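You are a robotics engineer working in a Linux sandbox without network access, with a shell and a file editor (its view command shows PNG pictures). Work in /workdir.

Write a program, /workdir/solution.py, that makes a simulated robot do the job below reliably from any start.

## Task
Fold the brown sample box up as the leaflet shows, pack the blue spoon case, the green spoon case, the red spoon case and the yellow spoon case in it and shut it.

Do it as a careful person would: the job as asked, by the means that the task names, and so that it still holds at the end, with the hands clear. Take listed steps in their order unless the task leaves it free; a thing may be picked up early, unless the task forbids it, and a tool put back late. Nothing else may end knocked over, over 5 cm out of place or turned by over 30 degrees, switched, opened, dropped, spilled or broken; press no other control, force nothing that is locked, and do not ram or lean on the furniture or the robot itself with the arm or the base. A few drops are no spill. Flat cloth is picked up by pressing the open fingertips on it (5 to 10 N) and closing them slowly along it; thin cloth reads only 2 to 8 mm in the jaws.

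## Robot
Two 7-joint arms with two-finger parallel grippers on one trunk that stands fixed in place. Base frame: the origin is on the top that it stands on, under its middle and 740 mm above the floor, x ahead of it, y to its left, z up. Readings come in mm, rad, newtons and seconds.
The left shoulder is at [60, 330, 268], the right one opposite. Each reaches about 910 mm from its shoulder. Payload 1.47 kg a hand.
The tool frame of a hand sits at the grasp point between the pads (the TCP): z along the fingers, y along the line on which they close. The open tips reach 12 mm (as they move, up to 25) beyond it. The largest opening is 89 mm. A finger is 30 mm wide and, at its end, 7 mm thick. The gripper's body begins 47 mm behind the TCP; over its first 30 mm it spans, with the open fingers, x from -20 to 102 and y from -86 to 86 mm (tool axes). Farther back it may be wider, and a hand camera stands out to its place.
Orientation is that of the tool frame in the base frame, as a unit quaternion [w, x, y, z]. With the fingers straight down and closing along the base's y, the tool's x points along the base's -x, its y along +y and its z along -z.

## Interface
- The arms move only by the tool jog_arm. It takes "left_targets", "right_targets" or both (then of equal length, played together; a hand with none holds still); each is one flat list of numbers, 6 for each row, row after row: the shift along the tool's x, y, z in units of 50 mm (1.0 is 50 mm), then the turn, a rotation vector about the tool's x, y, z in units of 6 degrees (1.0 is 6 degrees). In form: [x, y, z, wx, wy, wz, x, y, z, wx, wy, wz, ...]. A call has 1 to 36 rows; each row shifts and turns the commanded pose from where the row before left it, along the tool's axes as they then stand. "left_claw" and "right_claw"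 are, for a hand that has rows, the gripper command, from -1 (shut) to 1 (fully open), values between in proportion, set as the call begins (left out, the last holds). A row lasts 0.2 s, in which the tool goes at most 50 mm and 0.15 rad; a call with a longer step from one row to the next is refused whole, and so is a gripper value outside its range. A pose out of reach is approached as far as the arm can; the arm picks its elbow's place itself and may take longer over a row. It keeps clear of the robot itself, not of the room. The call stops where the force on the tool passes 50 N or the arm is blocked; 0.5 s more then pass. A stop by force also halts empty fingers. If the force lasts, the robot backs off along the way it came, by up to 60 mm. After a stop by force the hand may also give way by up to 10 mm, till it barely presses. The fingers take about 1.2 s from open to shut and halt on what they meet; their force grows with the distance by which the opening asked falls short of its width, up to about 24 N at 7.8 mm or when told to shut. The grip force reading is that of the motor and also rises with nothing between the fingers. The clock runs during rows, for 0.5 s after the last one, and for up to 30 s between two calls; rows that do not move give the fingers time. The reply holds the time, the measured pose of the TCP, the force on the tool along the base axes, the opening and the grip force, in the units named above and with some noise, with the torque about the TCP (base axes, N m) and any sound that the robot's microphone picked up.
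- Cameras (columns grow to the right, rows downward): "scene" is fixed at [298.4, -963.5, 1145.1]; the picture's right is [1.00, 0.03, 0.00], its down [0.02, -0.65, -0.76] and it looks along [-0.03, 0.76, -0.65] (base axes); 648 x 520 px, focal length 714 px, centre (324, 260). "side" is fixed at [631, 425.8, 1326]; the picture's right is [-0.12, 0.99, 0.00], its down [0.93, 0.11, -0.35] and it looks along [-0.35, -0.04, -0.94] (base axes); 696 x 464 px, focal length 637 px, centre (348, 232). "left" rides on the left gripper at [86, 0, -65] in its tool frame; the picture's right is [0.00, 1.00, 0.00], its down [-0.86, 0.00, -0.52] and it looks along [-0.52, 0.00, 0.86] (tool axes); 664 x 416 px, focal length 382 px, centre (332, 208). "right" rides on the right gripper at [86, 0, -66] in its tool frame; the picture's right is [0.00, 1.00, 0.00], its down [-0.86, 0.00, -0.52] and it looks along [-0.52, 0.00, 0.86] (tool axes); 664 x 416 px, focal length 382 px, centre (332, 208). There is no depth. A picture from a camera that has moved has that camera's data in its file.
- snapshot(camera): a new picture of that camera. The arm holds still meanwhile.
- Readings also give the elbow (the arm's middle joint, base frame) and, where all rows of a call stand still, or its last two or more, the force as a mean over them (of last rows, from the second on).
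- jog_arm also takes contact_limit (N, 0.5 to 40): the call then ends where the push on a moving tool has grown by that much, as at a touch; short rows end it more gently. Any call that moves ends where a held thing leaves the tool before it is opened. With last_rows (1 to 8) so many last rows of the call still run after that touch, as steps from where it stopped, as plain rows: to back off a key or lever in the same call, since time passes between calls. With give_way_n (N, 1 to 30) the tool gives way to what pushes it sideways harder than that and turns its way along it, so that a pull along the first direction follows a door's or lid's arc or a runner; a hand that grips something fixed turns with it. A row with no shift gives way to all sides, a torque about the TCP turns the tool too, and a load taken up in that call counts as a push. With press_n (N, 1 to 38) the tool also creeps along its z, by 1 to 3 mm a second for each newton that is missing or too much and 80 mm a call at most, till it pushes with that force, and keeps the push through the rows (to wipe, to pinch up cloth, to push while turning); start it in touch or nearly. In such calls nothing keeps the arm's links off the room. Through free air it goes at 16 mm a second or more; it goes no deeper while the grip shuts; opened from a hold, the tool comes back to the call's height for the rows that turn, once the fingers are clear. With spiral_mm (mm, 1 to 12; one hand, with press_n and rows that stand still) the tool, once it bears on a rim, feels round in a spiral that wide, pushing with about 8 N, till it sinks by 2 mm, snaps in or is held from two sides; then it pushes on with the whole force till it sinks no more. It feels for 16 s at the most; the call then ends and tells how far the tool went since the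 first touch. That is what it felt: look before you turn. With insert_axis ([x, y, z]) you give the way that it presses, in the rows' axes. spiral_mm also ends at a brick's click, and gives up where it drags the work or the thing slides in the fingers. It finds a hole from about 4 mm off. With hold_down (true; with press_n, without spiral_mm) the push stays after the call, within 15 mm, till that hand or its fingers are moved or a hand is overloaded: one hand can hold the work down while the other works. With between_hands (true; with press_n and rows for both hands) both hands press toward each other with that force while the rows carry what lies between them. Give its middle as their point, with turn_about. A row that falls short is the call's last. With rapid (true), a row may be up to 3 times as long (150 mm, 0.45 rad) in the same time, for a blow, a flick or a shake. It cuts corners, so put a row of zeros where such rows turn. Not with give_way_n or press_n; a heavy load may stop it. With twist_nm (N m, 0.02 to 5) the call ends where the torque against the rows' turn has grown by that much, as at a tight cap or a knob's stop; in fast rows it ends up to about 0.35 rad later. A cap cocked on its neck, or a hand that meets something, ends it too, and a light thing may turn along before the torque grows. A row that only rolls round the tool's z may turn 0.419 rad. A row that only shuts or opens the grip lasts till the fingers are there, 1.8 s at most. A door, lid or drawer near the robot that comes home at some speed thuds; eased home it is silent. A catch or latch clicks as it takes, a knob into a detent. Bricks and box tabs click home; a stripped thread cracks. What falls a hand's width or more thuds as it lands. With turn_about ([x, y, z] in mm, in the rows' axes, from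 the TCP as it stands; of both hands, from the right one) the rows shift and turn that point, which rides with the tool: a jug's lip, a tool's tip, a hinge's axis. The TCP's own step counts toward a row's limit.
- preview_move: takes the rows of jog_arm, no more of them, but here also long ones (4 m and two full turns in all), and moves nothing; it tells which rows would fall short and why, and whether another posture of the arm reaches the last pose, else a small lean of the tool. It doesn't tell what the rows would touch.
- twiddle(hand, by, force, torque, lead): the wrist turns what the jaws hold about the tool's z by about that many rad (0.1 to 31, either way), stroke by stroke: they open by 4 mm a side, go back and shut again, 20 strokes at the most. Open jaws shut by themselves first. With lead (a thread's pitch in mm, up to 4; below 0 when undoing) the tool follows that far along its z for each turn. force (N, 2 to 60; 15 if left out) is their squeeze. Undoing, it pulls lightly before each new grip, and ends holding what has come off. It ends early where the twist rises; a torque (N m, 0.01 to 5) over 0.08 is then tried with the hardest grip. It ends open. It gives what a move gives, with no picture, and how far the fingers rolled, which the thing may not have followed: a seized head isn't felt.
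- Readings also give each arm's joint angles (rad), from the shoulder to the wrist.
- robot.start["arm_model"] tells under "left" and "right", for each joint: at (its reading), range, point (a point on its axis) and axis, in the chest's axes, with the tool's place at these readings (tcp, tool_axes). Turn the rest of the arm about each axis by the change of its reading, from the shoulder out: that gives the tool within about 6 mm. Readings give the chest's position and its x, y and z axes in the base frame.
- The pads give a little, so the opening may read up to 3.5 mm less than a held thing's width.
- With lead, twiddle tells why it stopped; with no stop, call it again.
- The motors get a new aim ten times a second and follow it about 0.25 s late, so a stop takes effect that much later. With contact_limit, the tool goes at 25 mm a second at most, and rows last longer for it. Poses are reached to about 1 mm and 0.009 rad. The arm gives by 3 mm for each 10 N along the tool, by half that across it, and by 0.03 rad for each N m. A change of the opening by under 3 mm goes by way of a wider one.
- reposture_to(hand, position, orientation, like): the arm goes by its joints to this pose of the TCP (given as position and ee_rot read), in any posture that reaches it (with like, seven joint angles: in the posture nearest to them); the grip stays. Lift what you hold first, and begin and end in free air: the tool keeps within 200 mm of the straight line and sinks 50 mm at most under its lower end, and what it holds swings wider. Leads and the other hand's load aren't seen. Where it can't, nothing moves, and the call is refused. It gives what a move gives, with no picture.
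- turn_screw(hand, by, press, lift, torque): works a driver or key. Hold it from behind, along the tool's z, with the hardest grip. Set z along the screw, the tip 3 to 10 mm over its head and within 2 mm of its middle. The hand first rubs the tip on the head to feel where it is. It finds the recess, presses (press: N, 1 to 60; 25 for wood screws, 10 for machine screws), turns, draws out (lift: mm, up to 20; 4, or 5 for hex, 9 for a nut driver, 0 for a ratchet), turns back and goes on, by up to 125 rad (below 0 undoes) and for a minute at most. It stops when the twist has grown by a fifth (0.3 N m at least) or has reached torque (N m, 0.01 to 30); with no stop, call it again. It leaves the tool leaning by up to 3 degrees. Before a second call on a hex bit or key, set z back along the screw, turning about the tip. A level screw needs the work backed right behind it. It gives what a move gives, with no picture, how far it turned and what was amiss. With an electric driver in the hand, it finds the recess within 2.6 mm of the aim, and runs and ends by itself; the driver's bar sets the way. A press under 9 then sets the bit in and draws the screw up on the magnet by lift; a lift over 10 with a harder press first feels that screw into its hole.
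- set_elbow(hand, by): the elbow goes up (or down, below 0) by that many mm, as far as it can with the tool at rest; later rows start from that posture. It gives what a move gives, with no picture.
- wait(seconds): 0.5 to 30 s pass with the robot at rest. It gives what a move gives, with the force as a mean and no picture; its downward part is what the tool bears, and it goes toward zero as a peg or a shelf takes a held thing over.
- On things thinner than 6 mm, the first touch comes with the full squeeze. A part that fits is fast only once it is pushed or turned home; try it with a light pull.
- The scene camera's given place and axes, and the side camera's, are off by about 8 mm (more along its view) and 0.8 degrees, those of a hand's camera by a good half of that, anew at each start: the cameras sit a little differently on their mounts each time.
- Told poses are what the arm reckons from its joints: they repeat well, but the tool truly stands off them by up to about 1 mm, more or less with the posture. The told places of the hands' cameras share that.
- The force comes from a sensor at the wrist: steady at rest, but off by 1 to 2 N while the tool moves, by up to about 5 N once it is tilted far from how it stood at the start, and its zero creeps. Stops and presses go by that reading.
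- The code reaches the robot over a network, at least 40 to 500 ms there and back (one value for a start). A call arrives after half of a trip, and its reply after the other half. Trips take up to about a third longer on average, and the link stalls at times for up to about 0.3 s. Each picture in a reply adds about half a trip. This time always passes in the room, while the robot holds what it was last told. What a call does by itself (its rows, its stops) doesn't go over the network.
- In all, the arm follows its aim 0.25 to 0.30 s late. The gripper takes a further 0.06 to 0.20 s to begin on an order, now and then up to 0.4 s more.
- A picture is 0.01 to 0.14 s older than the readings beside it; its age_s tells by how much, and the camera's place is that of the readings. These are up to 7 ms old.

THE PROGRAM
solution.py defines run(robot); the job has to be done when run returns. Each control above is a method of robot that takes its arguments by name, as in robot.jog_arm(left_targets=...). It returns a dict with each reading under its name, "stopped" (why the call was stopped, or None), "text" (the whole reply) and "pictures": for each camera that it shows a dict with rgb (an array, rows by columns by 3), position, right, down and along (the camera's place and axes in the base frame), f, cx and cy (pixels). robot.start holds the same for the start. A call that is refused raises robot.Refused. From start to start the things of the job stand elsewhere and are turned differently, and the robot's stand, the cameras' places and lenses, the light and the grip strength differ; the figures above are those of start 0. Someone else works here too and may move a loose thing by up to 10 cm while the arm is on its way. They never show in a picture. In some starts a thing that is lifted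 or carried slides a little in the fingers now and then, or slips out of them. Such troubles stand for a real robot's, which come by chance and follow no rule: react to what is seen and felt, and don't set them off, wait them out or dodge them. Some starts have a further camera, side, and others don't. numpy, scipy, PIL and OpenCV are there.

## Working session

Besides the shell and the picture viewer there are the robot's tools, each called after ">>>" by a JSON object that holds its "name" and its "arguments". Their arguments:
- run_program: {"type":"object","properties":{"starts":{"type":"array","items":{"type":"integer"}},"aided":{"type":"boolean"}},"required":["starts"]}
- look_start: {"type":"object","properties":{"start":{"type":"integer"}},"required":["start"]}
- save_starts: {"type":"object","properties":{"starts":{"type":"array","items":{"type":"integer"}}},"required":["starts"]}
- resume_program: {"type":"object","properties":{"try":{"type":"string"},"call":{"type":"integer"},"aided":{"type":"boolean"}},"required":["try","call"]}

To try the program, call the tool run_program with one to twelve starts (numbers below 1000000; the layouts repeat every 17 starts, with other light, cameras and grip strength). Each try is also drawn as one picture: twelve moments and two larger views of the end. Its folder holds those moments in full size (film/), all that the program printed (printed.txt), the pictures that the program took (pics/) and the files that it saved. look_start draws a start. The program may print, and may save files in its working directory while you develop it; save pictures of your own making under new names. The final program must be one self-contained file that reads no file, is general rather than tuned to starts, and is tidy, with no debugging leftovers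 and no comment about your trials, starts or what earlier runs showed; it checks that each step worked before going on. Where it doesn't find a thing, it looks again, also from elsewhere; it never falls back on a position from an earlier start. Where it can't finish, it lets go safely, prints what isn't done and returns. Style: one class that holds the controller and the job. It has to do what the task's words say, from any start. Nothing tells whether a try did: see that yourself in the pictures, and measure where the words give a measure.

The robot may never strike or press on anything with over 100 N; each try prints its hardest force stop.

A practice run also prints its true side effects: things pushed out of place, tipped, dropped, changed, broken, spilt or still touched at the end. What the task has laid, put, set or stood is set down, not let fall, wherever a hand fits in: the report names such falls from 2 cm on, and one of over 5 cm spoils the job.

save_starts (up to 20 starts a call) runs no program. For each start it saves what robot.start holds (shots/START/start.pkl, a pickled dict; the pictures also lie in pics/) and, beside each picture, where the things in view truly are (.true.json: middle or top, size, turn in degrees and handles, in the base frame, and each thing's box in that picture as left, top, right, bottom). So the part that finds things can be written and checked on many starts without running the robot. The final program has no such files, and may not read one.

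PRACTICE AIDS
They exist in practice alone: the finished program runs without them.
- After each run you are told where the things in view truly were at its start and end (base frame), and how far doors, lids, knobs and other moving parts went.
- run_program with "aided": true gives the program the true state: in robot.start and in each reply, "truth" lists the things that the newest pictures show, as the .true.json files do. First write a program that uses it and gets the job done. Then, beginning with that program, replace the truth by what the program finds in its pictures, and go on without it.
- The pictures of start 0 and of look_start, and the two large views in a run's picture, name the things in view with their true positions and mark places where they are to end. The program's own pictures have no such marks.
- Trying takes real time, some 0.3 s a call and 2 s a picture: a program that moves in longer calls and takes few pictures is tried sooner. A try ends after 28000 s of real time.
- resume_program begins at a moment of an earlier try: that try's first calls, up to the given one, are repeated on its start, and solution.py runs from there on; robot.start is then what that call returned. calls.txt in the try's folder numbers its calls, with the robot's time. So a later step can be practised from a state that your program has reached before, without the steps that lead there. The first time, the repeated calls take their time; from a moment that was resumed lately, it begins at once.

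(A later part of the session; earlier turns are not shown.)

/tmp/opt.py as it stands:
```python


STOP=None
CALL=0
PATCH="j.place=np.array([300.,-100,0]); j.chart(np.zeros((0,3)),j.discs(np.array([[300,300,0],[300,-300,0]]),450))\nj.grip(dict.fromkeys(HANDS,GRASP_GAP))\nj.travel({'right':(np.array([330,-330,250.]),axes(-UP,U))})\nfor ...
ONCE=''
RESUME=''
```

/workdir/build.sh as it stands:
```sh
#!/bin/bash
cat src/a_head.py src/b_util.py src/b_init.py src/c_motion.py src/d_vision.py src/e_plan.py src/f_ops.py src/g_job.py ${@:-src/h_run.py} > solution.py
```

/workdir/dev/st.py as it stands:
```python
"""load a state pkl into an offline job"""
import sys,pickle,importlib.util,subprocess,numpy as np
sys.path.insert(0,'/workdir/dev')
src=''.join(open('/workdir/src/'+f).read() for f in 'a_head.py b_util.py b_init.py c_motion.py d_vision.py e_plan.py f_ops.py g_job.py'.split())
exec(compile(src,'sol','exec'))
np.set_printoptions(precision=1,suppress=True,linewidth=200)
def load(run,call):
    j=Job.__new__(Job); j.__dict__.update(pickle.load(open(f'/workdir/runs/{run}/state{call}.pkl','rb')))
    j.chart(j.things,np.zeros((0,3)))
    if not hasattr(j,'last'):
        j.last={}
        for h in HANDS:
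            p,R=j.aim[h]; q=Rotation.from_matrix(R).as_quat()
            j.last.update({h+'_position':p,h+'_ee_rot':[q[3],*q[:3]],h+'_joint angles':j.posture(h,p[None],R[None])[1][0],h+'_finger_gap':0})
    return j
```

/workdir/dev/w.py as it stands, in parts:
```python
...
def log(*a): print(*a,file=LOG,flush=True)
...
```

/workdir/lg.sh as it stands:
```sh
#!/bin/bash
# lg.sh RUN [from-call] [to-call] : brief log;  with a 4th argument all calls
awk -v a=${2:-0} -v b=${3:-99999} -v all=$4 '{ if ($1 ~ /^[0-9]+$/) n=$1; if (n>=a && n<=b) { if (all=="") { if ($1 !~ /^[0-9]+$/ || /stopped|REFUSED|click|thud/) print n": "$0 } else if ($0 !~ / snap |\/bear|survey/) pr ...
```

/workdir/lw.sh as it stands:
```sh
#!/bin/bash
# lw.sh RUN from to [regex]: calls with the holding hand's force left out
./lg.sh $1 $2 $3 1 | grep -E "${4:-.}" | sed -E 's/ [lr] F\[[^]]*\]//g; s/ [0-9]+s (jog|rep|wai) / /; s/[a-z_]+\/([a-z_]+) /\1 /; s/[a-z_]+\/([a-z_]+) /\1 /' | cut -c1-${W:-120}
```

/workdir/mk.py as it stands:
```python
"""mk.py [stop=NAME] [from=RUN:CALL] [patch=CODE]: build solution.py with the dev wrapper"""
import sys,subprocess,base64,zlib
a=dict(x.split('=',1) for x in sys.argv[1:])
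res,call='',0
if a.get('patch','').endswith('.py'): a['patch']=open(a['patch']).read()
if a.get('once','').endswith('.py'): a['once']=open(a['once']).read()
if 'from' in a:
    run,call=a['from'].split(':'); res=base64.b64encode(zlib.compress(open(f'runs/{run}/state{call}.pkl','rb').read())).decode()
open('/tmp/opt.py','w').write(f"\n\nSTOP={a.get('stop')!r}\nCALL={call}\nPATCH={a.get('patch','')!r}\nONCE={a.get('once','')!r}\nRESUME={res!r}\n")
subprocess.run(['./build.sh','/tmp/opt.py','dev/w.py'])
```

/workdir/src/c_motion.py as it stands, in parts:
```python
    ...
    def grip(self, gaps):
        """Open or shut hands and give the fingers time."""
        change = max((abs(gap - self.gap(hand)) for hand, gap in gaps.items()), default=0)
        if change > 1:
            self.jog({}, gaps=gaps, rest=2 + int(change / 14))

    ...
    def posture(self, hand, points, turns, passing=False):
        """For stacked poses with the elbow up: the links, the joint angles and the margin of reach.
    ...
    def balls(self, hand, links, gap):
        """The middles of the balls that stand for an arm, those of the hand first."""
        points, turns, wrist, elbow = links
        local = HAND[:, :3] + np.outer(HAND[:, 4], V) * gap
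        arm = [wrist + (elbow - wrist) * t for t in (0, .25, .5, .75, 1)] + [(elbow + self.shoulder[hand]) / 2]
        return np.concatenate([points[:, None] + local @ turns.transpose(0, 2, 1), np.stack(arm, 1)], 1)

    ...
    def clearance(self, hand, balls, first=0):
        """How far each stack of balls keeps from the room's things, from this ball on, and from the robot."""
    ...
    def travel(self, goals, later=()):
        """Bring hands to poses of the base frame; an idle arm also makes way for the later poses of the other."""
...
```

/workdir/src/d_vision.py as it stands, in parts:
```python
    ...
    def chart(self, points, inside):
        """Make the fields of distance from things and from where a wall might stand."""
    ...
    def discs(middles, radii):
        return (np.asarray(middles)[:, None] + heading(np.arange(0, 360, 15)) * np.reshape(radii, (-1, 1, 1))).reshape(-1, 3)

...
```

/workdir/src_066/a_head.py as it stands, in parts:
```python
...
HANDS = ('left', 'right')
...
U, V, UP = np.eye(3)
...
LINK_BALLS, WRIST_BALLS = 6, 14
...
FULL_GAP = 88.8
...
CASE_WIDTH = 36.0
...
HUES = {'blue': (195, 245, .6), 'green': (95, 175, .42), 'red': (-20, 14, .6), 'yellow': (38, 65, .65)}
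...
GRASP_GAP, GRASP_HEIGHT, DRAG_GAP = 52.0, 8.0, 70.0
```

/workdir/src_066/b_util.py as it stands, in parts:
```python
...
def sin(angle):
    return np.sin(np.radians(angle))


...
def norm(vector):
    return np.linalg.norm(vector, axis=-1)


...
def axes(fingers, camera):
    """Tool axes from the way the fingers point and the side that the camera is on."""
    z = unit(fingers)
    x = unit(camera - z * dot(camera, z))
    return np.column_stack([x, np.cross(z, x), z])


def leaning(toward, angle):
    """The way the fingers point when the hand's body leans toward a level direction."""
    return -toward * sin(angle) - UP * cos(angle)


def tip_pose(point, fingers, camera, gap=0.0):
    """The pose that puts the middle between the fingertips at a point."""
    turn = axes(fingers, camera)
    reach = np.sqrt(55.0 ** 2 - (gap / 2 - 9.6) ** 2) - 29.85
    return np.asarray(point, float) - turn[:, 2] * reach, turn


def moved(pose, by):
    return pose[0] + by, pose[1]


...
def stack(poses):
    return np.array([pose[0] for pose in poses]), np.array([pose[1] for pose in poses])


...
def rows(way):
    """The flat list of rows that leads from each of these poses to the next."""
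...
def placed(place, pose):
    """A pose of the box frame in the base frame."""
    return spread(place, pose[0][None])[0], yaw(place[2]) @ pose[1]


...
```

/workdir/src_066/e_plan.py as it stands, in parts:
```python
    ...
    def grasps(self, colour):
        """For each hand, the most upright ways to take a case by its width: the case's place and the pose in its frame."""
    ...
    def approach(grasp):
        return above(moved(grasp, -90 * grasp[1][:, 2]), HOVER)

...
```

```bash
cd /workdir && cat runs/067_start4/log.txt | cut -c1-900; cat runs/067_start4/printed.txt
```

```text
1 2s jog <module>/grip L [-234.   723.6  259.9] F[-0.1  0.1 -0.2] g52.0 R [ 85.1 172.2 324. ] F[-0.3  0.   0.2] g52.0 
2 6s rep <module>/travel R [  30.2 -230.3  249.5] F[0.2 0.2 0.2] g52.0 
GRASP 177 left [-0.1 -0.6 -0.8] [ 0.1  0.8 -0.6] span [158.3] q [[-0.8 -0.3  0.   3.1  0.5  1.   0.3]]
3 8s rep <module>/travel L [-113.3  493.1  145.3] F[0.3 0.4 0.4] g52.0 
4 PREVIEW left hand would fall short: row 7, 8, 9, 10 (row 7: the arm would meet the robot's body; short by 3.0 mm and 0.0 rad; no clear posture reaches the last pose from here)
GRASP 177 left [-0.1 -0.6 -0.8] [-0.1 -0.8  0.6] span [158.3] q [[-0.8 -0.3  0.   3.1  0.5  1.  -2.9]]
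5 12s rep <module>/travel L [-113.4  493.6  145.2] F[0.1 0.1 0.2] g52.0 
6 PREVIEW left hand would fall short: row 7, 8, 9, 10 (row 7: the arm would meet the robot's body; short by 3.0 mm and 0.0 rad; no clear posture reaches the last pose from here)
GRASP 190 left [-0.1 -0.6 -0.8] [ 0.1  0.8 -0.6] span [167.3] q [[-0.7 -0.3  0.   3.   0.5  1.   0.3]]
7 17s rep <module>/travel L [-100.7  493.5  144.7] F[0.2 0.1 0.2] g52.0 
8 PREVIEW left hand would fall short: row 10 (row 10: the arm would meet the robot's body; short by 10.0 mm and 0.0 rad; no clear posture reaches the last pose from here; it does with the tool turned by [0.035, 0.192, -0.175] rad about the base axes)
GRASP 190 left [-0.1 -0.6 -0.8] [-0.1 -0.8  0.6] span [167.3] q [[-0.7 -0.3  0.   3.   0.5  1.  -2.9]]
9 22s rep <module>/travel L [-100.2  493.7  144.7] F[ 0.3  0.  -0.1] g52.0 
10 PREVIEW left hand would fall short: row 10 (row 10: the arm would meet the robot's body; short by 10.0 mm and 0.0 rad; no clear posture reaches the last pose from here; it does with the tool turned by [-0.262, 0.035, 0.0] rad about the base axes)
END t 22 real 27
stopped
```

```bash
cd /workdir && cat > dev/g4.py <<'EOF'
from st import *
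import json,glob
j=load('066_start4',676); j.chart(np.zeros((0,3)),j.discs(np.array([[300,300,0],[300,-300,0]]),550))
for n in range(17):
    T={}
    for f in glob.glob(f'/workdir/shots/{n}/pics/*.true.json'):
        d=json.load(open(f)); d=d if isinstance(d,list) else d.get('things',d)
        for t in d: T[t['name']]=t
    out=[]
    for c in HUES:
        t=T.get(c+' spoon case')
        if not t: out.append(c+' ?'); continue
        j.cases[c]=np.r_[t['centre'][:2],t['yaw']]
        d=min(norm(j.cases[c][:2]-s[:2]) for s in j.shoulder.values()); g={}
        for h,case,taken,held in j.grasps(c):
            pose=placed(case,taken); L,q,m=j.posture(h,*stack([pose])); g[h[0]]='%s%.0f/%.0f'%(h[0],np.degrees(np.arccos(-pose[1][2,2])),norm(L[2]-j.shoulder[h])[0])
        out.append('%s(%.0f,%.0f,%.0f) d%.0f %s'%(c[0],*j.cases[c],d,' '.join(g.values())))
    print(n,' | '.join(out))
EOF
cd dev && python g4.py
```

```text
0 b(264,371,82) d208 l8/170 r17/597 | g(282,467,77) d261 l0/185 | r(191,384,75) d142 l28/173 | y(209,481,81) d212 l8/162
1 b(324,514,88) d322 l0/246 | g(334,611,83) d392 l0/317 | r(251,521,81) d270 l0/194 | y(260,618,87) d351 l0/275
2 b(480,-476,-114) d445 r0/369 | g(435,-563,-119) d442 r0/366 | r(546,-510,-121) d518 r0/443 | y(501,-597,-115) d516 r0/440
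3 b(252,225,89) d219 r0/511 l8/179 | g(259,323,84) d199 l8/162 r8/615 | r(178,231,82) d154 l17/154 r17/441 | y(185,329,88) d125 l40/156
4 b(251,322,89) d191 l8/155 r8/615 | g(257,419,84) d216 l8/175 r29/597 | r(177,326,82) d117 l40/158 | y(183,424,88) d155 l17/158
5 b(265,235,98) d226 l0/151 r0/525 | g(256,333,93) d196 l8/159 r15/554 | r(191,228,91) d166 l17/169 r17/450 | y(182,326,97) d122 l40/166
6 b(286,330,-159) d226 l0/151 r0/622 | g(193,300,-164) d136 l28/186 r29/607 | r(309,260,-166) d259 l0/183 r0/564 | y(216,230,-160) d185 r8/476 l15/162
7 b(272,220,90) d239 l0/163 r0/514 | g(277,318,85) d217 r0/607 l8/181 | r(198,223,83) d175 r8/500 l17/174 | y(203,321,89) d143 l29/157
8 b(104,-537,0) d212 r8/174 | g(201,-542,-5) d255 r0/179 | r(108,-463,-7) d142 r28/161 | y(206,-469,-1) d202 r8/155
9 b(265,-446,177) d236 r0/160 | g(167,-437,172) d151 r17/158 | r(257,-520,170) d274 r0/198 | y(160,-510,176) d206 r8/164
10 b(291,291,94) d234 l0/159 r0/587 | g(289,389,89) d237 l0/161 r15/616 | r(217,289,87) d162 l17/150 r17/510 | y(215,387,93) d165 l17/157
11 b(215,316,5) d156 l15/152 r29/607 | g(313,319,0) d253 l0/178 r0/621 | r(212,389,-2) d163 l15/156 | y(310,393,4) d258 l0/182
12 b(214,-73,-96) d300 l0/356 r0/224 | g(198,-170,-101) d211 l0/443 r8/158 | r(287,-85,-103) d334 l0/397 r0/258 | y(271,-181,-97) d258 l0/477 r0/183
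13 b(218,490,-87) d225 l8/180 | g(217,392,-92) d169 l17/164 | r(292,490,-94) d282 l0/206 | y(291,392,-88) d239 l0/164 r15/621
14 b(151,518,91) d209 l8/154 | g(154,616,86) d301 l0/225 | r(77,520,84) d191 l15/187 | y(80,618,90) d289 l0/213
15 b(141,-143,-16) d204 l0/404 r8/167 | g(234,-175,-21) d233 l0/458 r0/157 | r(165,-73,-23) d278 l0/341 r0/202 | y(258,-105,-17) d300 l0/402 r0/224
16 b(252,485,-82) d247 l0/171 | g(260,387,-87) d208 l8/170 r17/621 | r(326,491,-89) d311 l0/235 | y(334,393,-83) d281 l0/206 r17/624
```

```bash
cd /workdir && cat > /tmp/probe.py <<'EOF'
j.place=np.array([300.,-100,0]); j.chart(np.zeros((0,3)),j.discs(np.array([[300,300,0],[300,-300,0]]),550))
j.grip(dict.fromkeys(HANDS,GRASP_GAP))
out=[]
def probe(h,d,a,lean,tilt,turn):
    case=np.array([60+d,330,a+turn],float); tips=(-8*sin(lean),0,GRASP_HEIGHT+15*abs(sin(lean)))
    s=1 if turn==0 else -1
    pose=placed(case,tip_pose((s*tips[0],0,tips[2]),leaning(U,s*lean)+V*np.tan(np.radians(s*tilt)),U,CASE_WIDTH))
    L,q,m=j.posture(h,*stack([pose]))
    if abs(q[0,6])>2.9: return False
    way=[j.aim[h],moved(j.approach(pose),UP*30),j.approach(pose),moved(pose,-30*pose[1][:,2]),pose]
    t=r.r.preview_move(**{h+'_targets':rows(way)})['text']
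    out.append((h,d,a,lean,tilt,turn,pose,t)); log(h,d,a,lean,tilt,turn,'z',pose[1][:,2],'span %.0f'%norm(L[2]-j.shoulder[h])[0],'room %.0f'%j.clearance(h,j.balls(h,L,GRASP_GAP),LINK_BALLS)[0],t[:260])
    return True
j.travel({'right':(np.array([330,-330,250.]),axes(-UP,U))})
j.travel({'left':(np.array([330,330,160.]),axes(-UP,U))})
for d in (115,130,145,160,180,205):
  for a,leans,tilts in ((90,(0,15,28,40),(0,10,20)),(20,(0,15,28,40),(0,))):
    for lean in leans:
      for tilt in tilts:
        for turn in (0,180):
          probe('left',d,a,lean,tilt,turn)
j.travel({'left':(np.array([100,680,200.]),axes(-UP,V))})
j.travel({'right':(np.array([330,150,160.]),axes(-UP,V))})
for d in (115,130,150,180):
  for lean in (0,-15,-28,-40):
    for tilt in (0,10,20):
      for turn in (0,180):
        probe('right',d,90,lean,tilt,turn)
pickle.dump(out,open('probe.pkl','wb'))
raise KeyboardInterrupt
EOF
python mk.py patch=/tmp/probe.py
```

```text
(no output)
```

>>> {"name": "run_program", "arguments": {"starts": [1], "aided": true}}

```text
start 1: the program did not end by itself; ended at 113 s after 272 calls; force stops 0; side effects: none; picture: runs/068_start1/film.png
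truly, at the start (base frame, mm): brown sample box middle [200.0, 258.0, 2.0], turned 99.0 degrees; blue spoon case middle [324.0, 514.0, 14.0], turned 88.0 degrees; brown sample box inside top [198.0, 258.0, 3.0], turned 99.0 degrees; green spoon case middle [334.0, 611.0, 14.0], turned 83.0 degrees; red spoon case middle [251.0, 521.0, 14.0], turned 81.0 degrees; yellow spoon case middle [260.0, 618.0, 14.0], turned 87.0 degrees; blue t-shirt middle [19.0, 751.0, 22.0], its own corners (two of the hem, then the upper outer ends) [[-140.0, 860.0, 40.0], [130.0, 851.0, 34.0], [176.0, 728.0, 20.0], [-119.0, 705.0, 36.0]], the middle of its top edge [54.0, 626.0, 44.0], 23% lying open; laundry basket middle [15.0, 750.0, 25.0], turned 90.0 degrees; brown sample box left front ear middle [310.0, 160.0, 2.0], turned to -0.0 degrees (shut 90.0, open 0.0); brown sample box left side middle [219.0, 145.0, 2.0], turned to 0.0 degrees (shut 90.0, open 0.0); brown sample box inner wall middle [342.0, 282.0, 2.0], turned to 0.0 degrees (shut 90.0, open 0.0); brown sample box wall top middle [316.0, 277.0, 2.0], turned to -0.0 degrees (shut 90.0, open 0.0); brown sample box front wall middle [289.0, 273.0, 2.0], turned to -0.0 degrees (shut 90.0, open 0.0); steel tray middle [292.0, 566.0, 6.0], turned 85.0 degrees
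truly, at the end (base frame, mm): brown sample box middle [200.0, 258.0, 2.0], turned 99.0 degrees; blue spoon case middle [324.0, 514.0, 14.0], turned 88.0 degrees; brown sample box inside top [198.0, 258.0, 3.0], turned 99.0 degrees; green spoon case middle [334.0, 611.0, 14.0], turned 83.0 degrees; red spoon case middle [251.0, 521.0, 14.0], turned 81.0 degrees; yellow spoon case middle [260.0, 618.0, 14.0], turned 87.0 degrees; brown sample box left front ear middle [310.0, 160.0, 2.0], turned to -0.0 degrees (shut 90.0, open 0.0); brown sample box left side middle [219.0, 145.0, 2.0], turned to 0.0 degrees (shut 90.0, open 0.0); brown sample box wall top middle [316.0, 277.0, 2.0], turned to -0.0 degrees (shut 90.0, open 0.0); brown sample box front wall middle [289.0, 273.0, 2.0], turned to -0.0 degrees (shut 90.0, open 0.0); brown sample box inner wall middle [342.0, 282.0, 2.0], turned to 0.0 degrees (shut 90.0, open 0.0); blue t-shirt middle [19.0, 751.0, 22.0], its own corners (two of the hem, then the upper outer ends) [[-140.0, 860.0, 40.0], [130.0, 851.0, 34.0], [176.0, 728.0, 20.0], [-119.0, 705.0, 36.0]], the middle of its top edge [54.0, 626.0, 44.0], 23% lying open; laundry basket middle [15.0, 750.0, 25.0], turned 90.0 degrees; brown sample box left back ear middle [130.0, 130.0, 2.0], turned to 0.0 degrees (shut 90.0, open 0.0); brown sample box back wall middle [111.0, 243.0, 2.0], turned to -0.0 degrees (shut 90.0, open 0.0); brown sample box right front ear middle [272.0, 387.0, 2.0], turned to -0.0 degrees (shut 90.0, open 0.0)
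truly, parts that move: brown sample box left front ear turns from 90 (shut) to 0 (open) degrees: -0 at the start, -0 to -0 on the way, -0 at the end; brown sample box left side turns from 90 (shut) to 0 (open) degrees: 0 at the start, 0 to 0 on the way, 0 at the end; brown sample box inner wall turns from 90 (shut) to 0 (open) degrees: 0 at the start, 0 to 0 on the way, 0 at the end; brown sample box wall top turns from 90 (shut) to 0 (open) degrees: -0 at the start, -0 to -0 on the way, -0 at the end; brown sample box front wall turns from 90 (shut) to 0 (open) degrees: -0 at the start, -0 to -0 on the way, -0 at the end; brown sample box right front ear turns from 90 (shut) to 0 (open) degrees: -0 at the start, -0 to -0 on the way, -0 at the end; brown sample box right side turns from 90 (shut) to 0 (open) degrees: 0 at the start, 0 to 0 on the way, 0 at the end; brown sample box back wall turns from 90 (shut) to 0 (open) degrees: -0 at the start, -0 to -0 on the way, -0 at the end
stopped
```

```bash
cd /workdir && grep -E '^(left|right) ' runs/068_start1/log.txt | sed -E 's/z \[[^]]*\] //; s/(left|right) hand would fall short: /S /; s/the arm would meet the robot.s body/BODY/; s/no clear posture reaches the last pose from here/NOPOST/; s/; it does with.*//; s/ and [0-9.]+ rad//; s/^left/L/; s/^right/R/' | cut -c1-130 | awk '{k=$1" "$2" "$3" "$4" "$5; r=$0; sub(/^[LR] [0-9]+ [0-9]+ -?[0-9]+ [0-9]+ /,"",r); if(k==p) printf " || %s", r; else printf "\n%s: %s", k, r; p=k}' | sed -E 's/(left|right) hand[^|]*reach[^|]*/OK /g; s/row ([0-9]+)(, [0-9]+)* \(row [0-9]+: /r\1 /g; s/short by //g' | cut -c1-170 | head -150
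```

```text
L 115 90 0 0: 0 span 41 room -45 S r1 BODY; 25.0 mm; NOPOST) || 180 span 41 room -45 S r1 BODY; 25.0 mm; NOPOST)
L 115 90 0 10: 0 span 90 room 11 S r3 BODY; 49.0 mm; NOPOST) || 180 span 90 room 11 S r3 BODY; 49.0 mm; NOPOST)
L 115 90 0 20: 0 span 138 room 22 S r4 BODY; 11.0 mm; NOPOST || 180 span 138 room 22 S r4 BODY; 11.0 mm; NOPOST
L 115 90 15 0: 0 span 61 room -9 S r1 BODY; 14.0 mm; NOPOST) || 180 span 61 room -9 S r1 BODY; 25.0 mm; NOPOST)
L 115 90 15 10: 0 span 105 room 12 S r3 BODY; 41.0 mm; NOPOST) || 180 span 105 room 12 S r3 BODY; 41.0 mm; NOPOST)
L 115 90 15 20: 0 span 150 room 24 S r4 BODY; 11.0 mm; NOPOST || 180 span 150 room 24 S r4 BODY; 11.0 mm; NOPOST
L 115 90 28 0: 0 span 102 room 4 S r3 BODY; 44.0 mm; NOPOST) || 180 span 102 room 4 S r3 BODY; 44.0 mm; NOPOST)
L 115 90 28 10: 0 span 138 room 15 S r4 BODY; 33.0 mm; NOPOST) || 180 span 138 room 15 S r4 BODY; 33.0 mm; NOPOST)
L 115 90 28 20: 0 span 176 room 26 S r4 BODY; 9.0 mm; NOPOST || 180 span 176 room 26 S r4 BODY; 9.0 mm; NOPOST
L 115 90 40 0: 0 span 147 room 8 S r3 BODY; 34.0 mm; NOPOST) || 180 span 147 room 8 S r3 BODY; 34.0 mm; NOPOST)
L 115 90 40 10: 0 span 176 room 19 S r4 BODY; 26.0 mm; NOPOST) || 180 span 176 room 19 S r4 BODY; 26.0 mm; NOPOST)
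L 115 90 40 20: 0 span 207 room 28 S r4 BODY; 8.0 mm; NOPOST || 180 span 207 room 28 S r4 BODY; 8.0 mm; NOPOST
L 115 20 0 0: 0 span 41 room -45 S r1 BODY; 10.0 mm; NOPOST || 180 span 41 room -45 S r1 BODY; 16.0 mm; NOPOST
L 115 20 15 0: 0 span 110 room 33 every row is in reach
L 115 20 28 0: 0 span 169 room 38 every row is in reach
L 115 20 40 0: 0 span 222 room 40 every row is in reach
L 130 90 0 0: 0 span 55 room -57 S r1 BODY; 12.0 mm; NOPOST || 180 span 55 room -57 S r1 BODY; 13.0 mm; NOPOST
L 130 90 0 10: 0 span 104 room 26 S r4 BODY; 16.0 mm; NOPOST || 180 span 104 room 26 S r4 BODY; 16.0 mm; NOPOST
L 130 90 0 20: 0 span 153 room 37 every row is in reach || 180 span 153 room 37 every row is in reach
L 130 90 15 0: 0 span 74 room 15 S r3 BODY; 62.0 mm; NOPOST || 180 span 74 room 15 S r3 BODY; 62.0 mm; NOPOST
L 130 90 15 10: 0 span 119 room 27 S r4 BODY; 19.0 mm; NOPOST || 180 span 119 room 27 S r4 BODY; 9.0 mm; NOPOST
L 130 90 15 20: 0 span 164 room 39 every row is in reach || 180 span 164 room 39 every row is in reach
L 130 90 28 0: 0 span 113 room 18 S r3 BODY; 16.0 mm; NOPOST || 180 span 113 room 18 S r3 BODY; 16.0 mm; NOPOST
L 130 90 28 10: 0 span 150 room 30 S r4 BODY; 4.0 mm; NOPOST || 180 span 150 room 30 S r4 BODY; 4.0 mm; NOPOST
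L 130 90 28 20: 0 span 189 room 41 every row is in reach || 180 span 189 room 41 every row is in reach
L 130 90 40 0: 0 span 156 room 21 S r4 BODY; 23.0 mm; NOPOST || 180 span 156 room 21 S r4 BODY; 23.0 mm; NOPOST
L 130 90 40 10: 0 span 187 room 33 every row is in reach || 180 span 187 room 33 every row is in reach
L 130 90 40 20: 0 span 219 room 43 every row is in reach || 180 span 219 room 43 every row is in reach
L 130 20 0 0: 0 span 55 room -57 S r2 BODY; 14.0 mm; another posture of the arm reaches the last pose) || 180 span 55 room -57 S r1 BODY; 9.0 mm; NOPOST
L 130 20 15 0: 0 span 125 room 48 every row is in reach
L 130 20 28 0: 0 span 184 room 53 every row is in reach
L 130 20 40 0: 0 span 237 room 54 every row is in reach
L 145 90 0 0: 0 span 70 room -5 S r2 BODY; 5.0 mm; NOPOST || 180 span 70 room -5 S r3 BODY; 56.0 mm; NOPOST
L 145 90 0 10: 0 span 119 room 41 every row is in reach || 180 span 119 room 41 every row is in reach
L 145 90 0 20: 0 span 168 room 52 every row is in reach || 180 span 168 room 52 every row is in reach
L 145 90 15 0: 0 span 87 room 30 S r4 joint 2, 4 at its end (1 is at the shoulder); 30.0 mm; NOPOST || 180 span 87 room 30 S r4 joint 2, 4 at its end (1 is at the shoulde
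L 145 90 15 10: 0 span 133 room 42 every row is in reach || 180 span 133 room 42 every row is in reach
L 145 90 15 20: 0 span 179 room 54 every row is in reach || 180 span 179 room 54 every row is in reach
L 145 90 28 0: 0 span 125 room 32 S r4 BODY; 22.0 mm; NOPOST || 180 span 125 room 32 S r4 BODY; 14.0 mm; NOPOST
L 145 90 28 10: 0 span 163 room 44 every row is in reach || 180 span 163 room 44 every row is in reach
L 145 90 28 20: 0 span 202 room 56 every row is in reach || 180 span 202 room 56 every row is in reach
L 145 90 40 0: 0 span 166 room 35 S r4 BODY; 4.0 mm; NOPOST || 180 span 166 room 35 S r4 BODY; 4.0 mm; NOPOST
L 145 90 40 10: 0 span 198 room 47 every row is in reach || 180 span 198 room 47 every row is in reach
L 145 90 40 20: 0 span 232 room 58 every row is in reach || 180 span 232 room 58 every row is in reach
L 145 20 0 0: 0 span 70 room -5 S r3 joint 2, 4 at its end (1 is at the shoulder); 31.0 mm; another posture  || 180 span 70 room -10 S r1 BODY; 4.0 mm; NOPOST
L 145 20 15 0: 0 span 139 room 63 every row is in reach
L 145 20 28 0: 0 span 199 room 67 every row is in reach
L 145 20 40 0: 0 span 251 room 69 every row is in reach
L 160 90 0 0: 0 span 85 room 44 S r4 joint 2, 4 at its end (1 is at the shoulder); 31.0 mm; another posture of  || 180 span 85 room 44 S r4 joint 2, 4 at its end (1 is at
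L 160 90 0 10: 0 span 134 room 56 every row is in reach || 180 span 134 room 56 every row is in reach
L 160 90 0 20: 0 span 183 room 67 every row is in reach || 180 span 183 room 67 every row is in reach
L 160 90 15 0: 0 span 102 room 45 S r4 BODY; 10.0 mm; another posture of the arm reaches the last pose) || 180 span 102 room 45 S r4 BODY; 13.0 mm; another posture of the
L 160 90 15 10: 0 span 148 room 57 every row is in reach || 180 span 148 room 57 every row is in reach
L 160 90 15 20: 0 span 193 room 69 every row is in reach || 180 span 193 room 69 every row is in reach
L 160 90 28 0: 0 span 137 room 47 every row is in reach || 180 span 137 room 47 every row is in reach
L 160 90 28 10: 0 span 176 room 59 every row is in reach || 180 span 176 room 59 every row is in reach
L 160 90 28 20: 0 span 216 room 71 every row is in reach || 180 span 216 room 71 every row is in reach
L 160 90 40 0: 0 span 177 room 50 every row is in reach || 180 span 177 room 50 every row is in reach
L 160 90 40 10: 0 span 210 room 61 every row is in reach || 180 span 210 room 61 every row is in reach
L 160 90 40 20: 0 span 244 room 73 every row is in reach || 180 span 244 room 73 every row is in reach
L 160 20 0 0: 0 span 85 room 44 S r4 joint 2, 4 at its end (1 is at the shoulder); 31.0 mm; another posture of  || 180 span 85 room 4 S r2 BODY; 18.0 mm; NOPOST
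L 160 20 15 0: 0 span 154 room 78 every row is in reach
L 160 20 28 0: 0 span 213 room 82 every row is in reach
L 160 20 40 0: 0 span 266 room 84 every row is in reach
L 180 90 0 0: 0 span 105 room 64 every row is in reach || 180 span 105 room 64 every row is in reach
L 180 90 0 10: 0 span 154 room 76 every row is in reach || 180 span 154 room 76 every row is in reach
L 180 90 0 20: 0 span 202 room 87 every row is in reach || 180 span 202 room 87 every row is in reach
L 180 90 15 0: 0 span 121 room 65 every row is in reach || 180 span 121 room 65 every row is in reach
L 180 90 15 10: 0 span 167 room 77 every row is in reach || 180 span 167 room 77 every row is in reach
L 180 90 15 20: 0 span 213 room 89 every row is in reach || 180 span 213 room 89 every row is in reach
L 180 90 28 0: 0 span 154 room 67 every row is in reach || 180 span 154 room 67 every row is in reach
L 180 90 28 10: 0 span 194 room 78 every row is in reach || 180 span 194 room 78 every row is in reach
L 180 90 28 20: 0 span 234 room 91 every row is in reach || 180 span 234 room 91 every row is in reach
L 180 90 40 0: 0 span 192 room 69 every row is in reach || 180 span 192 room 69 every row is in reach
L 180 90 40 10: 0 span 226 room 81 every row is in reach || 180 span 226 room 81 every row is in reach
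L 180 90 40 20: 0 span 261 room 93 every row is in reach || 180 span 261 room 93 every row is in reach
L 180 20 0 0: 0 span 105 room 68 every row is in reach || 180 span 105 room 23 every row is in reach
L 180 20 15 0: 0 span 174 room 98 every row is in reach
L 180 20 28 0: 0 span 233 room 102 every row is in reach
L 180 20 40 0: 0 span 286 room 103 every row is in reach
L 205 90 0 0: 0 span 129 room 89 every row is in reach || 180 span 129 room 89 every row is in reach
L 205 90 0 10: 0 span 178 room 101 every row is in reach || 180 span 178 room 101 every row is in reach
L 205 90 0 20: 0 span 227 room 112 every row is in reach || 180 span 227 room 112 every row is in reach
L 205 90 15 0: 0 span 146 room 90 every row is in reach || 180 span 146 room 90 every row is in reach
L 205 90 15 10: 0 span 191 room 102 every row is in reach || 180 span 191 room 102 every row is in reach
L 205 90 15 20: 0 span 237 room 114 every row is in reach || 180 span 237 room 114 every row is in reach
L 205 90 28 0: 0 span 177 room 91 every row is in reach || 180 span 177 room 91 every row is in reach
L 205 90 28 10: 0 span 216 room 103 every row is in reach || 180 span 216 room 103 every row is in reach
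L 205 90 28 20: 0 span 257 room 116 every row is in reach || 180 span 257 room 116 every row is in reach
L 205 90 40 0: 0 span 211 room 93 every row is in reach || 180 span 211 room 93 every row is in reach
L 205 90 40 10: 0 span 246 room 105 every row is in reach || 180 span 246 room 105 every row is in reach
L 205 90 40 20: 0 span 283 room 118 every row is in reach || 180 span 283 room 118 every row is in reach
L 205 20 0 0: 0 span 129 room 93 every row is in reach || 180 span 129 room 47 every row is in reach
L 205 20 15 0: 0 span 198 room 123 every row is in reach
L 205 20 28 0: 0 span 258 room 127 every row is in reach
L 205 20 40 0: 0 span 310 room 128 every row is in reach
R 115 90 0 0: 0 span 594 room -73 S r1 the arm would meet the other arm; 97.0 mm; NOPOST)
R 115 90 0 10: 0 span 604 room -42 S r1 the arm would meet the other arm; 61.0 mm; NOPOST) || 180 span 604 room -42 S r1 the arm would meet the other arm; 55.0 mm; NOPOST
R 115 90 0 20: 0 span 617 room -8 S r1 the arm would meet the other arm; 41.0 mm; NOPOST) || 180 span 617 room -8 S r1 the arm would meet the other arm; 33.0 mm; NOPOST)
R 115 90 -15 0: 0 span 530 room -54 S r1 the arm would meet the other arm; 56.0 mm; NOPOST) || 180 span 530 room -54 S r1 the arm would meet the other arm; 66.0 mm; NOPOS
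R 115 90 -15 10: 0 span 543 room -18 S r1 the arm would meet the other arm; 33.0 mm; NOPOST) || 180 span 543 room -18 S r1 the arm would meet the other arm; 49.0 mm; NOPO
R 115 90 -15 20: 0 span 560 room 4 S r1 the arm would meet the other arm; 17.0 mm; NOPOST) || 180 span 560 room 4 S r1 the arm would meet the other arm; 26.0 mm; NOPOST)
R 115 90 -28 0: 0 span 489 room -22 S r1 the arm would meet the other arm; 46.0 mm; NOPOST) || 180 span 489 room -22 S r1 the arm would meet the other arm; 18.0 mm; NOPOS
R 115 90 -28 10: 0 span 507 room -5 S r4 BODY; 30.0 mm; NOPOST) || 180 span 507 room -5 S r4 BODY; 29.0 mm; NOPOST)
R 115 90 -28 20: 0 span 525 room 14 S r4 BODY; 9.0 mm; NOPOST || 180 span 525 room 14 S r4 BODY; 7.0 mm; NOPOST
R 115 90 -40 0: 0 span 470 room -8 S r1 the arm would meet the other arm; 37.0 mm; NOPOST) || 180 span 470 room 8 S r3 BODY; 32.0 mm; NOPOST)
R 115 90 -40 10: 0 span 533 room 18 S r4 BODY; 25.0 mm; NOPOST) || 180 span 533 room 19 S r4 BODY; 24.0 mm; NOPOST)
R 115 90 -40 20: 0 span 508 room 23 S r4 BODY; 6.0 mm; NOPOST || 180 span 508 room 23 S r4 BODY; 6.0 mm; NOPOST
R 130 90 0 0: 0 span 597 room -61 S r1 the arm would meet the other arm; 86.0 mm; NOPOST
R 130 90 0 10: 0 span 608 room -30 S r1 the arm would meet the other arm; 46.0 mm; NOPOST || 180 span 608 room -30 S r1 the arm would meet the other arm; 40.0 mm; NOPOST
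R 130 90 0 20: 0 span 622 room 5 S r1 the arm would meet the other arm; 21.0 mm; another posture of the arm rea || 180 span 622 room 5 S r1 the arm would meet the other a
R 130 90 -15 0: 0 span 533 room -41 S r1 the arm would meet the other arm; 45.0 mm; NOPOST || 180 span 533 room -41 S r1 the arm would meet the other arm; 53.0 mm; NOPOST
R 130 90 -15 10: 0 span 547 room -9 S r1 the arm would meet the other arm; 20.0 mm; NOPOST || 180 span 547 room -9 S r1 the arm would meet the other arm; 36.0 mm; NOPOST
R 130 90 -15 20: 0 span 565 room 15 every row is in reach || 180 span 565 room 15 S r1 the arm would meet the other arm; 7.0 mm; another posture of the arm
R 130 90 -28 0: 0 span 492 room -11 S r1 the arm would meet the other arm; 28.0 mm; NOPOST || 180 span 492 room -11 S r1 the arm would meet the other arm; 9.0 mm; NOPOST
R 130 90 -28 10: 0 span 511 room 2 S r4 BODY; 4.0 mm; NOPOST || 180 span 511 room 2 S r4 BODY; 4.0 mm; NOPOST
R 130 90 -28 20: 0 span 530 room 24 every row is in reach || 180 span 530 room 24 every row is in reach
R 130 90 -40 0: 0 span 478 room 3 S r1 the arm would meet the other arm; 21.0 mm; NOPOST || 180 span 478 room 21 S r4 BODY; 21.0 mm; NOPOST
R 130 90 -40 10: 0 span 542 room 30 every row is in reach || 180 span 542 room 33 every row is in reach
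R 130 90 -40 20: 0 span 512 room 33 every row is in reach || 180 span 512 room 33 every row is in reach
R 150 90 0 0: 0 span 601 room -46 S r1 the arm would meet the other arm; 68.0 mm; NOPOST
R 150 90 0 10: 0 span 613 room -14 S r1 the arm would meet the other arm; 23.0 mm; another posture of the arm r || 180 span 613 room -14 S r1 the arm would meet the other
R 150 90 0 20: 0 span 629 room 23 every row is in reach || 180 span 629 room 23 S r1 joint 7 at its end (1 is at the shoulder); 8.0 mm; another po
R 150 90 -15 0: 0 span 537 room -23 S r1 the arm would meet the other arm; 30.0 mm; NOPOST || 180 span 537 room -23 S r1 the arm would meet the other arm; 35.0 mm; NOPOST
R 150 90 -15 10: 0 span 552 room 4 every row is in reach || 180 span 552 room 4 every row is in reach
R 150 90 -15 20: 0 span 572 room 31 every row is in reach || 180 span 572 room 31 every row is in reach
R 150 90 -28 0: 0 span 498 room 4 S r4 BODY; 7.0 mm; NOPOST || 180 span 498 room 4 S r4 BODY; 7.0 mm; NOPOST
R 150 90 -28 10: 0 span 516 room 13 every row is in reach || 180 span 516 room 13 every row is in reach
R 150 90 -28 20: 0 span 536 room 38 every row is in reach || 180 span 536 room 38 every row is in reach
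R 150 90 -40 0: 0 span 491 room 19 every row is in reach || 180 span 491 room 34 every row is in reach
R 150 90 -40 10: 0 span 555 room 47 every row is in reach || 180 span 555 room 52 every row is in reach
R 150 90 -40 20: 0 span 518 room 47 every row is in reach || 180 span 518 room 47 every row is in reach
R 180 90 0 0: 0 span 608 room -22 S r1 the arm would meet the other arm; 25.0 mm; another posture of t || 180 span 608 room -22 S r1 the arm would meet the other arm; 16.
R 180 90 0 10: 0 span 622 room 12 every row is in reach || 180 span 622 room 12 S r1 joint 7 at its end (1 is at the shoulder); 5.0 mm; another postu
R 180 90 0 20: 0 span 639 room 51 S r1 the arm is stretched; 16.0 mm; another posture of the arm reaches the || 180 span 639 room 51 S r1 joint 7 at its end (1 is at the 
R 180 90 -15 0: 0 span 545 room 4 every row is in reach || 180 span 545 room 4 every row is in reach
R 180 90 -15 10: 0 span 562 room 26 every row is in reach || 180 span 562 room 26 every row is in reach
R 180 90 -15 20: 0 span 583 room 55 every row is in reach || 180 span 583 room 55 every row is in reach
R 180 90 -28 0: 0 span 506 room 18 every row is in reach || 180 span 506 room 18 every row is in reach
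R 180 90 -28 10: 0 span 526 room 32 every row is in reach || 180 span 526 room 32 every row is in reach
R 180 90 -28 20: 0 span 547 room 61 every row is in reach || 180 span 547 room 61 every row is in reach
R 180 90 -40 0: 0 span 513 room 44 every row is in reach || 180 span 513 room 56 every row is in reach
R 180 90 -40 10: 0 span 514 room 33 every row is in reach || 180 span 514 room 33 every row is in reach
R 180 90 -40 20: 0 span 527 room 70 every row is in reach || 180 span 527 room 70 every row is in reach
```

```bash
cd /workdir && cat > /tmp/probe.py <<'EOF'
j.place=np.array([300.,-100,0]); j.chart(np.zeros((0,3)),j.discs(np.array([[300,300,0],[300,-300,0]]),550))
def probe(h,d,a,lean,tilt,z,gap):
    case=np.array([60+d,330,a],float)
    pose=placed(case,tip_pose((0,0,z),leaning(U,lean)+V*np.tan(np.radians(tilt)),U,gap))
    L,q,m=j.posture(h,*stack([pose]))
    way=[j.aim[h],moved(j.approach(pose),UP*30),j.approach(pose),moved(pose,-30*pose[1][:,2]),pose]
    t=r.r.preview_move(**{h+'_targets':rows(way)})['text']
    log('P',gap,d,a,lean,tilt,z,'span %.0f'%norm(L[2]-j.shoulder[h])[0],'room %.0f'%j.clearance(h,j.balls(h,L,gap),LINK_BALLS)[0],'open %.0f'%j.clearance(h,j.balls(h,L,FULL_GAP),LINK_BALLS)[0],t[:200])
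j.travel({'right':(np.array([330,-330,250.]),axes(-UP,U))})
j.travel({'left':(np.array([330,330,160.]),axes(-UP,U))})
for gap in (0,88):
    j.grip({'left':gap})
    for d in (115,130,145,160): probe('left',d,90,40,0,18,gap)
    for d in (100,115,130): probe('left',d,90,28,20,15,gap)
j.grip({'left':76})
for d in (95,105,115):
    for lean in (28,40): probe('left',d,0,lean,0,15,76)
raise KeyboardInterrupt
EOF
python mk.py patch=/tmp/probe.py
```

```text
(no output)
```

>>> {"name": "run_program", "arguments": {"starts": [1], "aided": true}}

```text
start 1: the program did not end by itself; ended at 24 s after 25 calls; force stops 0; side effects: none; picture: runs/069_start1/film.png
truly, at the start (base frame, mm): brown sample box middle [200.0, 258.0, 2.0], turned 99.0 degrees; blue spoon case middle [324.0, 514.0, 14.0], turned 88.0 degrees; brown sample box inside top [198.0, 258.0, 3.0], turned 99.0 degrees; green spoon case middle [334.0, 611.0, 14.0], turned 83.0 degrees; red spoon case middle [251.0, 521.0, 14.0], turned 81.0 degrees; yellow spoon case middle [260.0, 618.0, 14.0], turned 87.0 degrees; blue t-shirt middle [19.0, 751.0, 22.0], its own corners (two of the hem, then the upper outer ends) [[-140.0, 860.0, 40.0], [130.0, 851.0, 34.0], [176.0, 728.0, 20.0], [-119.0, 705.0, 36.0]], the middle of its top edge [54.0, 626.0, 44.0], 23% lying open; laundry basket middle [15.0, 750.0, 25.0], turned 90.0 degrees; brown sample box left front ear middle [310.0, 160.0, 2.0], turned to -0.0 degrees (shut 90.0, open 0.0); brown sample box left side middle [219.0, 145.0, 2.0], turned to 0.0 degrees (shut 90.0, open 0.0); brown sample box inner wall middle [342.0, 282.0, 2.0], turned to 0.0 degrees (shut 90.0, open 0.0); brown sample box wall top middle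 [316.0, 277.0, 2.0], turned to -0.0 degrees (shut 90.0, open 0.0); brown sample box front wall middle [289.0, 273.0, 2.0], turned to -0.0 degrees (shut 90.0, open 0.0); steel tray middle [292.0, 566.0, 6.0], turned 85.0 degrees
truly, at the end (base frame, mm): brown sample box middle [200.0, 258.0, 2.0], turned 99.0 degrees; blue spoon case middle [324.0, 514.0, 14.0], turned 88.0 degrees; brown sample box inside top [198.0, 258.0, 3.0], turned 99.0 degrees; green spoon case middle [334.0, 611.0, 14.0], turned 83.0 degrees; red spoon case middle [251.0, 521.0, 14.0], turned 81.0 degrees; yellow spoon case middle [260.0, 618.0, 14.0], turned 87.0 degrees; brown sample box inner wall middle [342.0, 282.0, 2.0], turned to 0.0 degrees (shut 90.0, open 0.0); brown sample box wall top middle [316.0, 277.0, 2.0], turned to -0.0 degrees (shut 90.0, open 0.0); brown sample box front wall middle [289.0, 273.0, 2.0], turned to -0.0 degrees (shut 90.0, open 0.0); brown sample box right front ear middle [272.0, 387.0, 2.0], turned to -0.0 degrees (shut 90.0, open 0.0); brown sample box right side middle [181.0, 372.0, 2.0], turned to 0.0 degrees (shut 90.0, open 0.0); brown sample box left front ear middle [310.0, 160.0, 2.0], turned to -0.0 degrees (shut 90.0, open 0.0); brown sample box left side middle [219.0, 145.0, 2.0], turned to 0.0 degrees (shut 90.0, open 0.0); brown sample box back wall middle [111.0, 243.0, 2.0], turned to -0.0 degrees (shut 90.0, open 0.0); steel tray middle [292.0, 566.0, 6.0], turned 85.0 degrees; brown sample box right back ear middle [93.0, 357.0, 2.0], turned to 0.0 degrees (shut 90.0, open 0.0)
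truly, parts that move: brown sample box left front ear turns from 90 (shut) to 0 (open) degrees: -0 at the start, -0 to -0 on the way, -0 at the end; brown sample box left side turns from 90 (shut) to 0 (open) degrees: 0 at the start, 0 to 0 on the way, 0 at the end; brown sample box inner wall turns from 90 (shut) to 0 (open) degrees: 0 at the start, 0 to 0 on the way, 0 at the end; brown sample box wall top turns from 90 (shut) to 0 (open) degrees: -0 at the start, -0 to -0 on the way, -0 at the end; brown sample box front wall turns from 90 (shut) to 0 (open) degrees: -0 at the start, -0 to -0 on the way, -0 at the end; brown sample box right front ear turns from 90 (shut) to 0 (open) degrees: -0 at the start, -0 to -0 on the way, -0 at the end; brown sample box right side turns from 90 (shut) to 0 (open) degrees: 0 at the start, 0 to 0 on the way, 0 at the end; brown sample box back wall turns from 90 (shut) to 0 (open) degrees: -0 at the start, -0 to -0 on the way, -0 at the end
stopped
```

```bash
cd /workdir && grep -E '^P ' runs/069_start1/log.txt | sed -E 's/(left|right) hand would fall short: /S /; s/the arm would meet the robot.s body/BODY/; s/no clear posture reaches the last pose from here/NOPOST/; s/; it does with.*//; s/ and [0-9.]+ rad//'; python - <<'EOF'
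import json
d=json.load(open('/workdir/shots/4/pics/000_scene.true.json'))
for t in (d if isinstance(d,list) else d.get('things',d)):
    if 'tray' in t['name'] or 'case' in t['name'] or 'leaflet' in t['name']: print({k:t[k] for k in t if k!='box'})
EOF
```

```text
P 0 115 90 40 0 18 span 151 room 30 open -4 S row 4 (row 4: BODY; short by 21.0 mm; NOPOST
P 0 130 90 40 0 18 span 160 room 44 open 10 every row is in reach
P 0 145 90 40 0 18 span 170 room 58 open 23 every row is in reach
P 0 160 90 40 0 18 span 180 room 72 open 37 every row is in reach
P 0 100 90 28 20 15 span 164 room 29 open -2 S row 4 (row 4: BODY; short by 8.0 mm; NOPOST
P 0 115 90 28 20 15 span 177 room 44 open 13 every row is in reach
P 0 130 90 28 20 15 span 191 room 59 open 28 every row is in reach
P 88 115 90 40 0 18 span 146 room -9 open -9 S row 3, 4 (row 3: BODY; short by 60.0 mm; NOPOST)
P 88 130 90 40 0 18 span 156 room 6 open 6 S row 3, 4 (row 3: BODY; short by 39.0 mm; NOPOST)
P 88 145 90 40 0 18 span 166 room 20 open 20 S row 4 (row 4: BODY; short by 18.0 mm; NOPOST
P 88 160 90 40 0 18 span 177 room 35 open 34 every row is in reach
P 88 100 90 28 20 15 span 158 room -11 open -11 S row 3, 4 (row 3: BODY; short by 39.0 mm; NOPOST)
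P 88 115 90 28 20 15 span 171 room 4 open 4 S row 3, 4 (row 3: BODY; short by 23.0 mm; NOPOST)
P 88 130 90 28 20 15 span 185 room 19 open 19 S row 4 (row 4: BODY; short by 14.0 mm; NOPOST
P 76 95 0 28 0 15 span 153 room 29 open 32 every row is in reach
P 76 95 0 40 0 15 span 207 room 30 open 33 every row is in reach
P 76 105 0 28 0 15 span 163 room 39 open 41 every row is in reach
P 76 105 0 40 0 15 span 217 room 39 open 42 every row is in reach
P 76 115 0 28 0 15 span 173 room 48 open 50 every row is in reach
P 76 115 0 40 0 15 span 227 room 49 open 51 every row is in reach
{'name': 'blue spoon case', 'centre': [251.0, 322.0, 14.0], 'size': [62.0, 36.0, 19.0], 'yaw': 89.0, 'tilt': 0, 'foot_top_z': [4.0, 23.0]}
{'name': 'green spoon case', 'centre': [257.0, 419.0, 14.0], 'size': [62.0, 36.0, 19.0], 'yaw': 84.0, 'tilt': 0, 'foot_top_z': [4.0, 23.0]}
{'name': 'red spoon case', 'centre': [177.0, 326.0, 14.0], 'size': [62.0, 36.0, 19.0], 'yaw': 82.0, 'tilt': 0, 'foot_top_z': [4.0, 23.0]}
{'name': 'yellow spoon case', 'centre': [183.0, 424.0, 14.0], 'size': [62.0, 36.0, 19.0], 'yaw': 88.0, 'tilt': 0, 'foot_top_z': [4.0, 23.0]}
{'name': 'steel tray', 'centre': [217.0, 373.0, 6.0], 'size': [220.0, 170.0, 12.0], 'yaw': 86.0, 'tilt': 0, 'foot_top_z': [0.0, 12.0]}
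```

```bash
cd /workdir && W=150 ./lw.sh 066_start0 836 868 'shut|bear|descend|TRU' ; W=150 ./lw.sh 066_start13 1000 1100 'STEP' | head -3; grep -n "STEP lid" runs/066_start13/log.txt | head -2
```

```text
 TRU ERR [1.4 -0.8 -0.5] tilt 0 LS=89 LBE=90 BW=38 LFE=90 LW=82 FW=89 LID=1 WT=87 RS=89 RBE=90 FL=73 RW=83 RFE=90 IW=92
837 grip L [100.7 -0.3 269.2] F[0.2 -0.5 -0.2] g80.5 R [-275.8 -0.2 125.2] F[0.1 0.6 0.2] g84.5 
838 descend L [101.2 -0.1 124.7] F[0.4 -1. 0.4] g80.5 
839 descend L [100.6 -0.3 41.9] F[-0.2 0.4 0.] g80.5 
840 shut_lid L [88.8 0.4 42.] F[-0. 0.5 0.2] g80.5 
841 descend R [-276.2 0.5 125.] F[0.1 0. 0.1] g84.5 
842 descend R [-277. -0.6 42.2] F[0.1 0.3 0.1] g84.5 
843 shut_lid R [-73.2 0.1 94.9] F[-1.8 -0.6 1.4] g84.8 
844 shut_lid R [-40.5 -0.1 70.7] F[-1.6 0.1 1.3] g85.1 
845 shut_lid L [94.8 0.4 101.1] F[-0.1 0.4 0.] g80.5 
846 shut_lid L [71.9 -0.2 76.5] F[1.9 -0. 0.2] g80.5 
847 shut_lid R [-40.1 -0.3 61.7] F[-1.2 0.6 3.8] g85.1 
848 shut_lid L [109.7 -0.5 93.3] F[-0.1 0.5 -0.2] g80.5 
849 shut_lid R [-39.9 -0.1 55.5] F[1. 0.4 2.7] g85.1 
850 shut_lid R [-40.4 -0.4 49.8] F[-0.3 0.1 2.1] g84.8 
851 shut_lid R [-39.9 -0.4 46.3] F[0.3 -0.3 2.2] g84.8 
852 shut_lid R [-40.1 0.4 43.2] F[0.7 -0.6 1.7] g84.8 
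859 shut_lid 
860 shut_lid R [-43. 0.4 40.5] F[0.1 0.1 -0.1] g84.5 
861 shut_lid R [-62.5 0.7 80.2] F[0. -0.2 -0.3] g84.5 
862 let_go L [112.7 -0.6 103.3] F[-0.4 0.3 0.1] g80.5 R [-67.8 0.5 88.7] F[-0.5 -0. -0.1] g84.5 
864 overlook L [113.1 0.8 269.5] F[-0.8 0. 0.4] g80.5 
865 overlook R [-68.5 1.4 270.6] F[0.1 0.4 0.3] g84.5 
 TRU ERR [1.2 -2.4 -0.5] tilt 0 LS=89 LBE=89 BW=88 LFE=90 LW=82 FW=89 LID=96 WT=87 RS=89 RBE=89 FL=84 RW=83 RFE=90 IW=92
== STEP lid call 1024 try 0 t 1761 real 2854
== STEP lid call 1072 try 1 t 1854 real 3030
1298:== STEP lid call 1024 try 0 t 1761 real 2854
1361:== STEP lid call 1072 try 1 t 1854 real 3030
```

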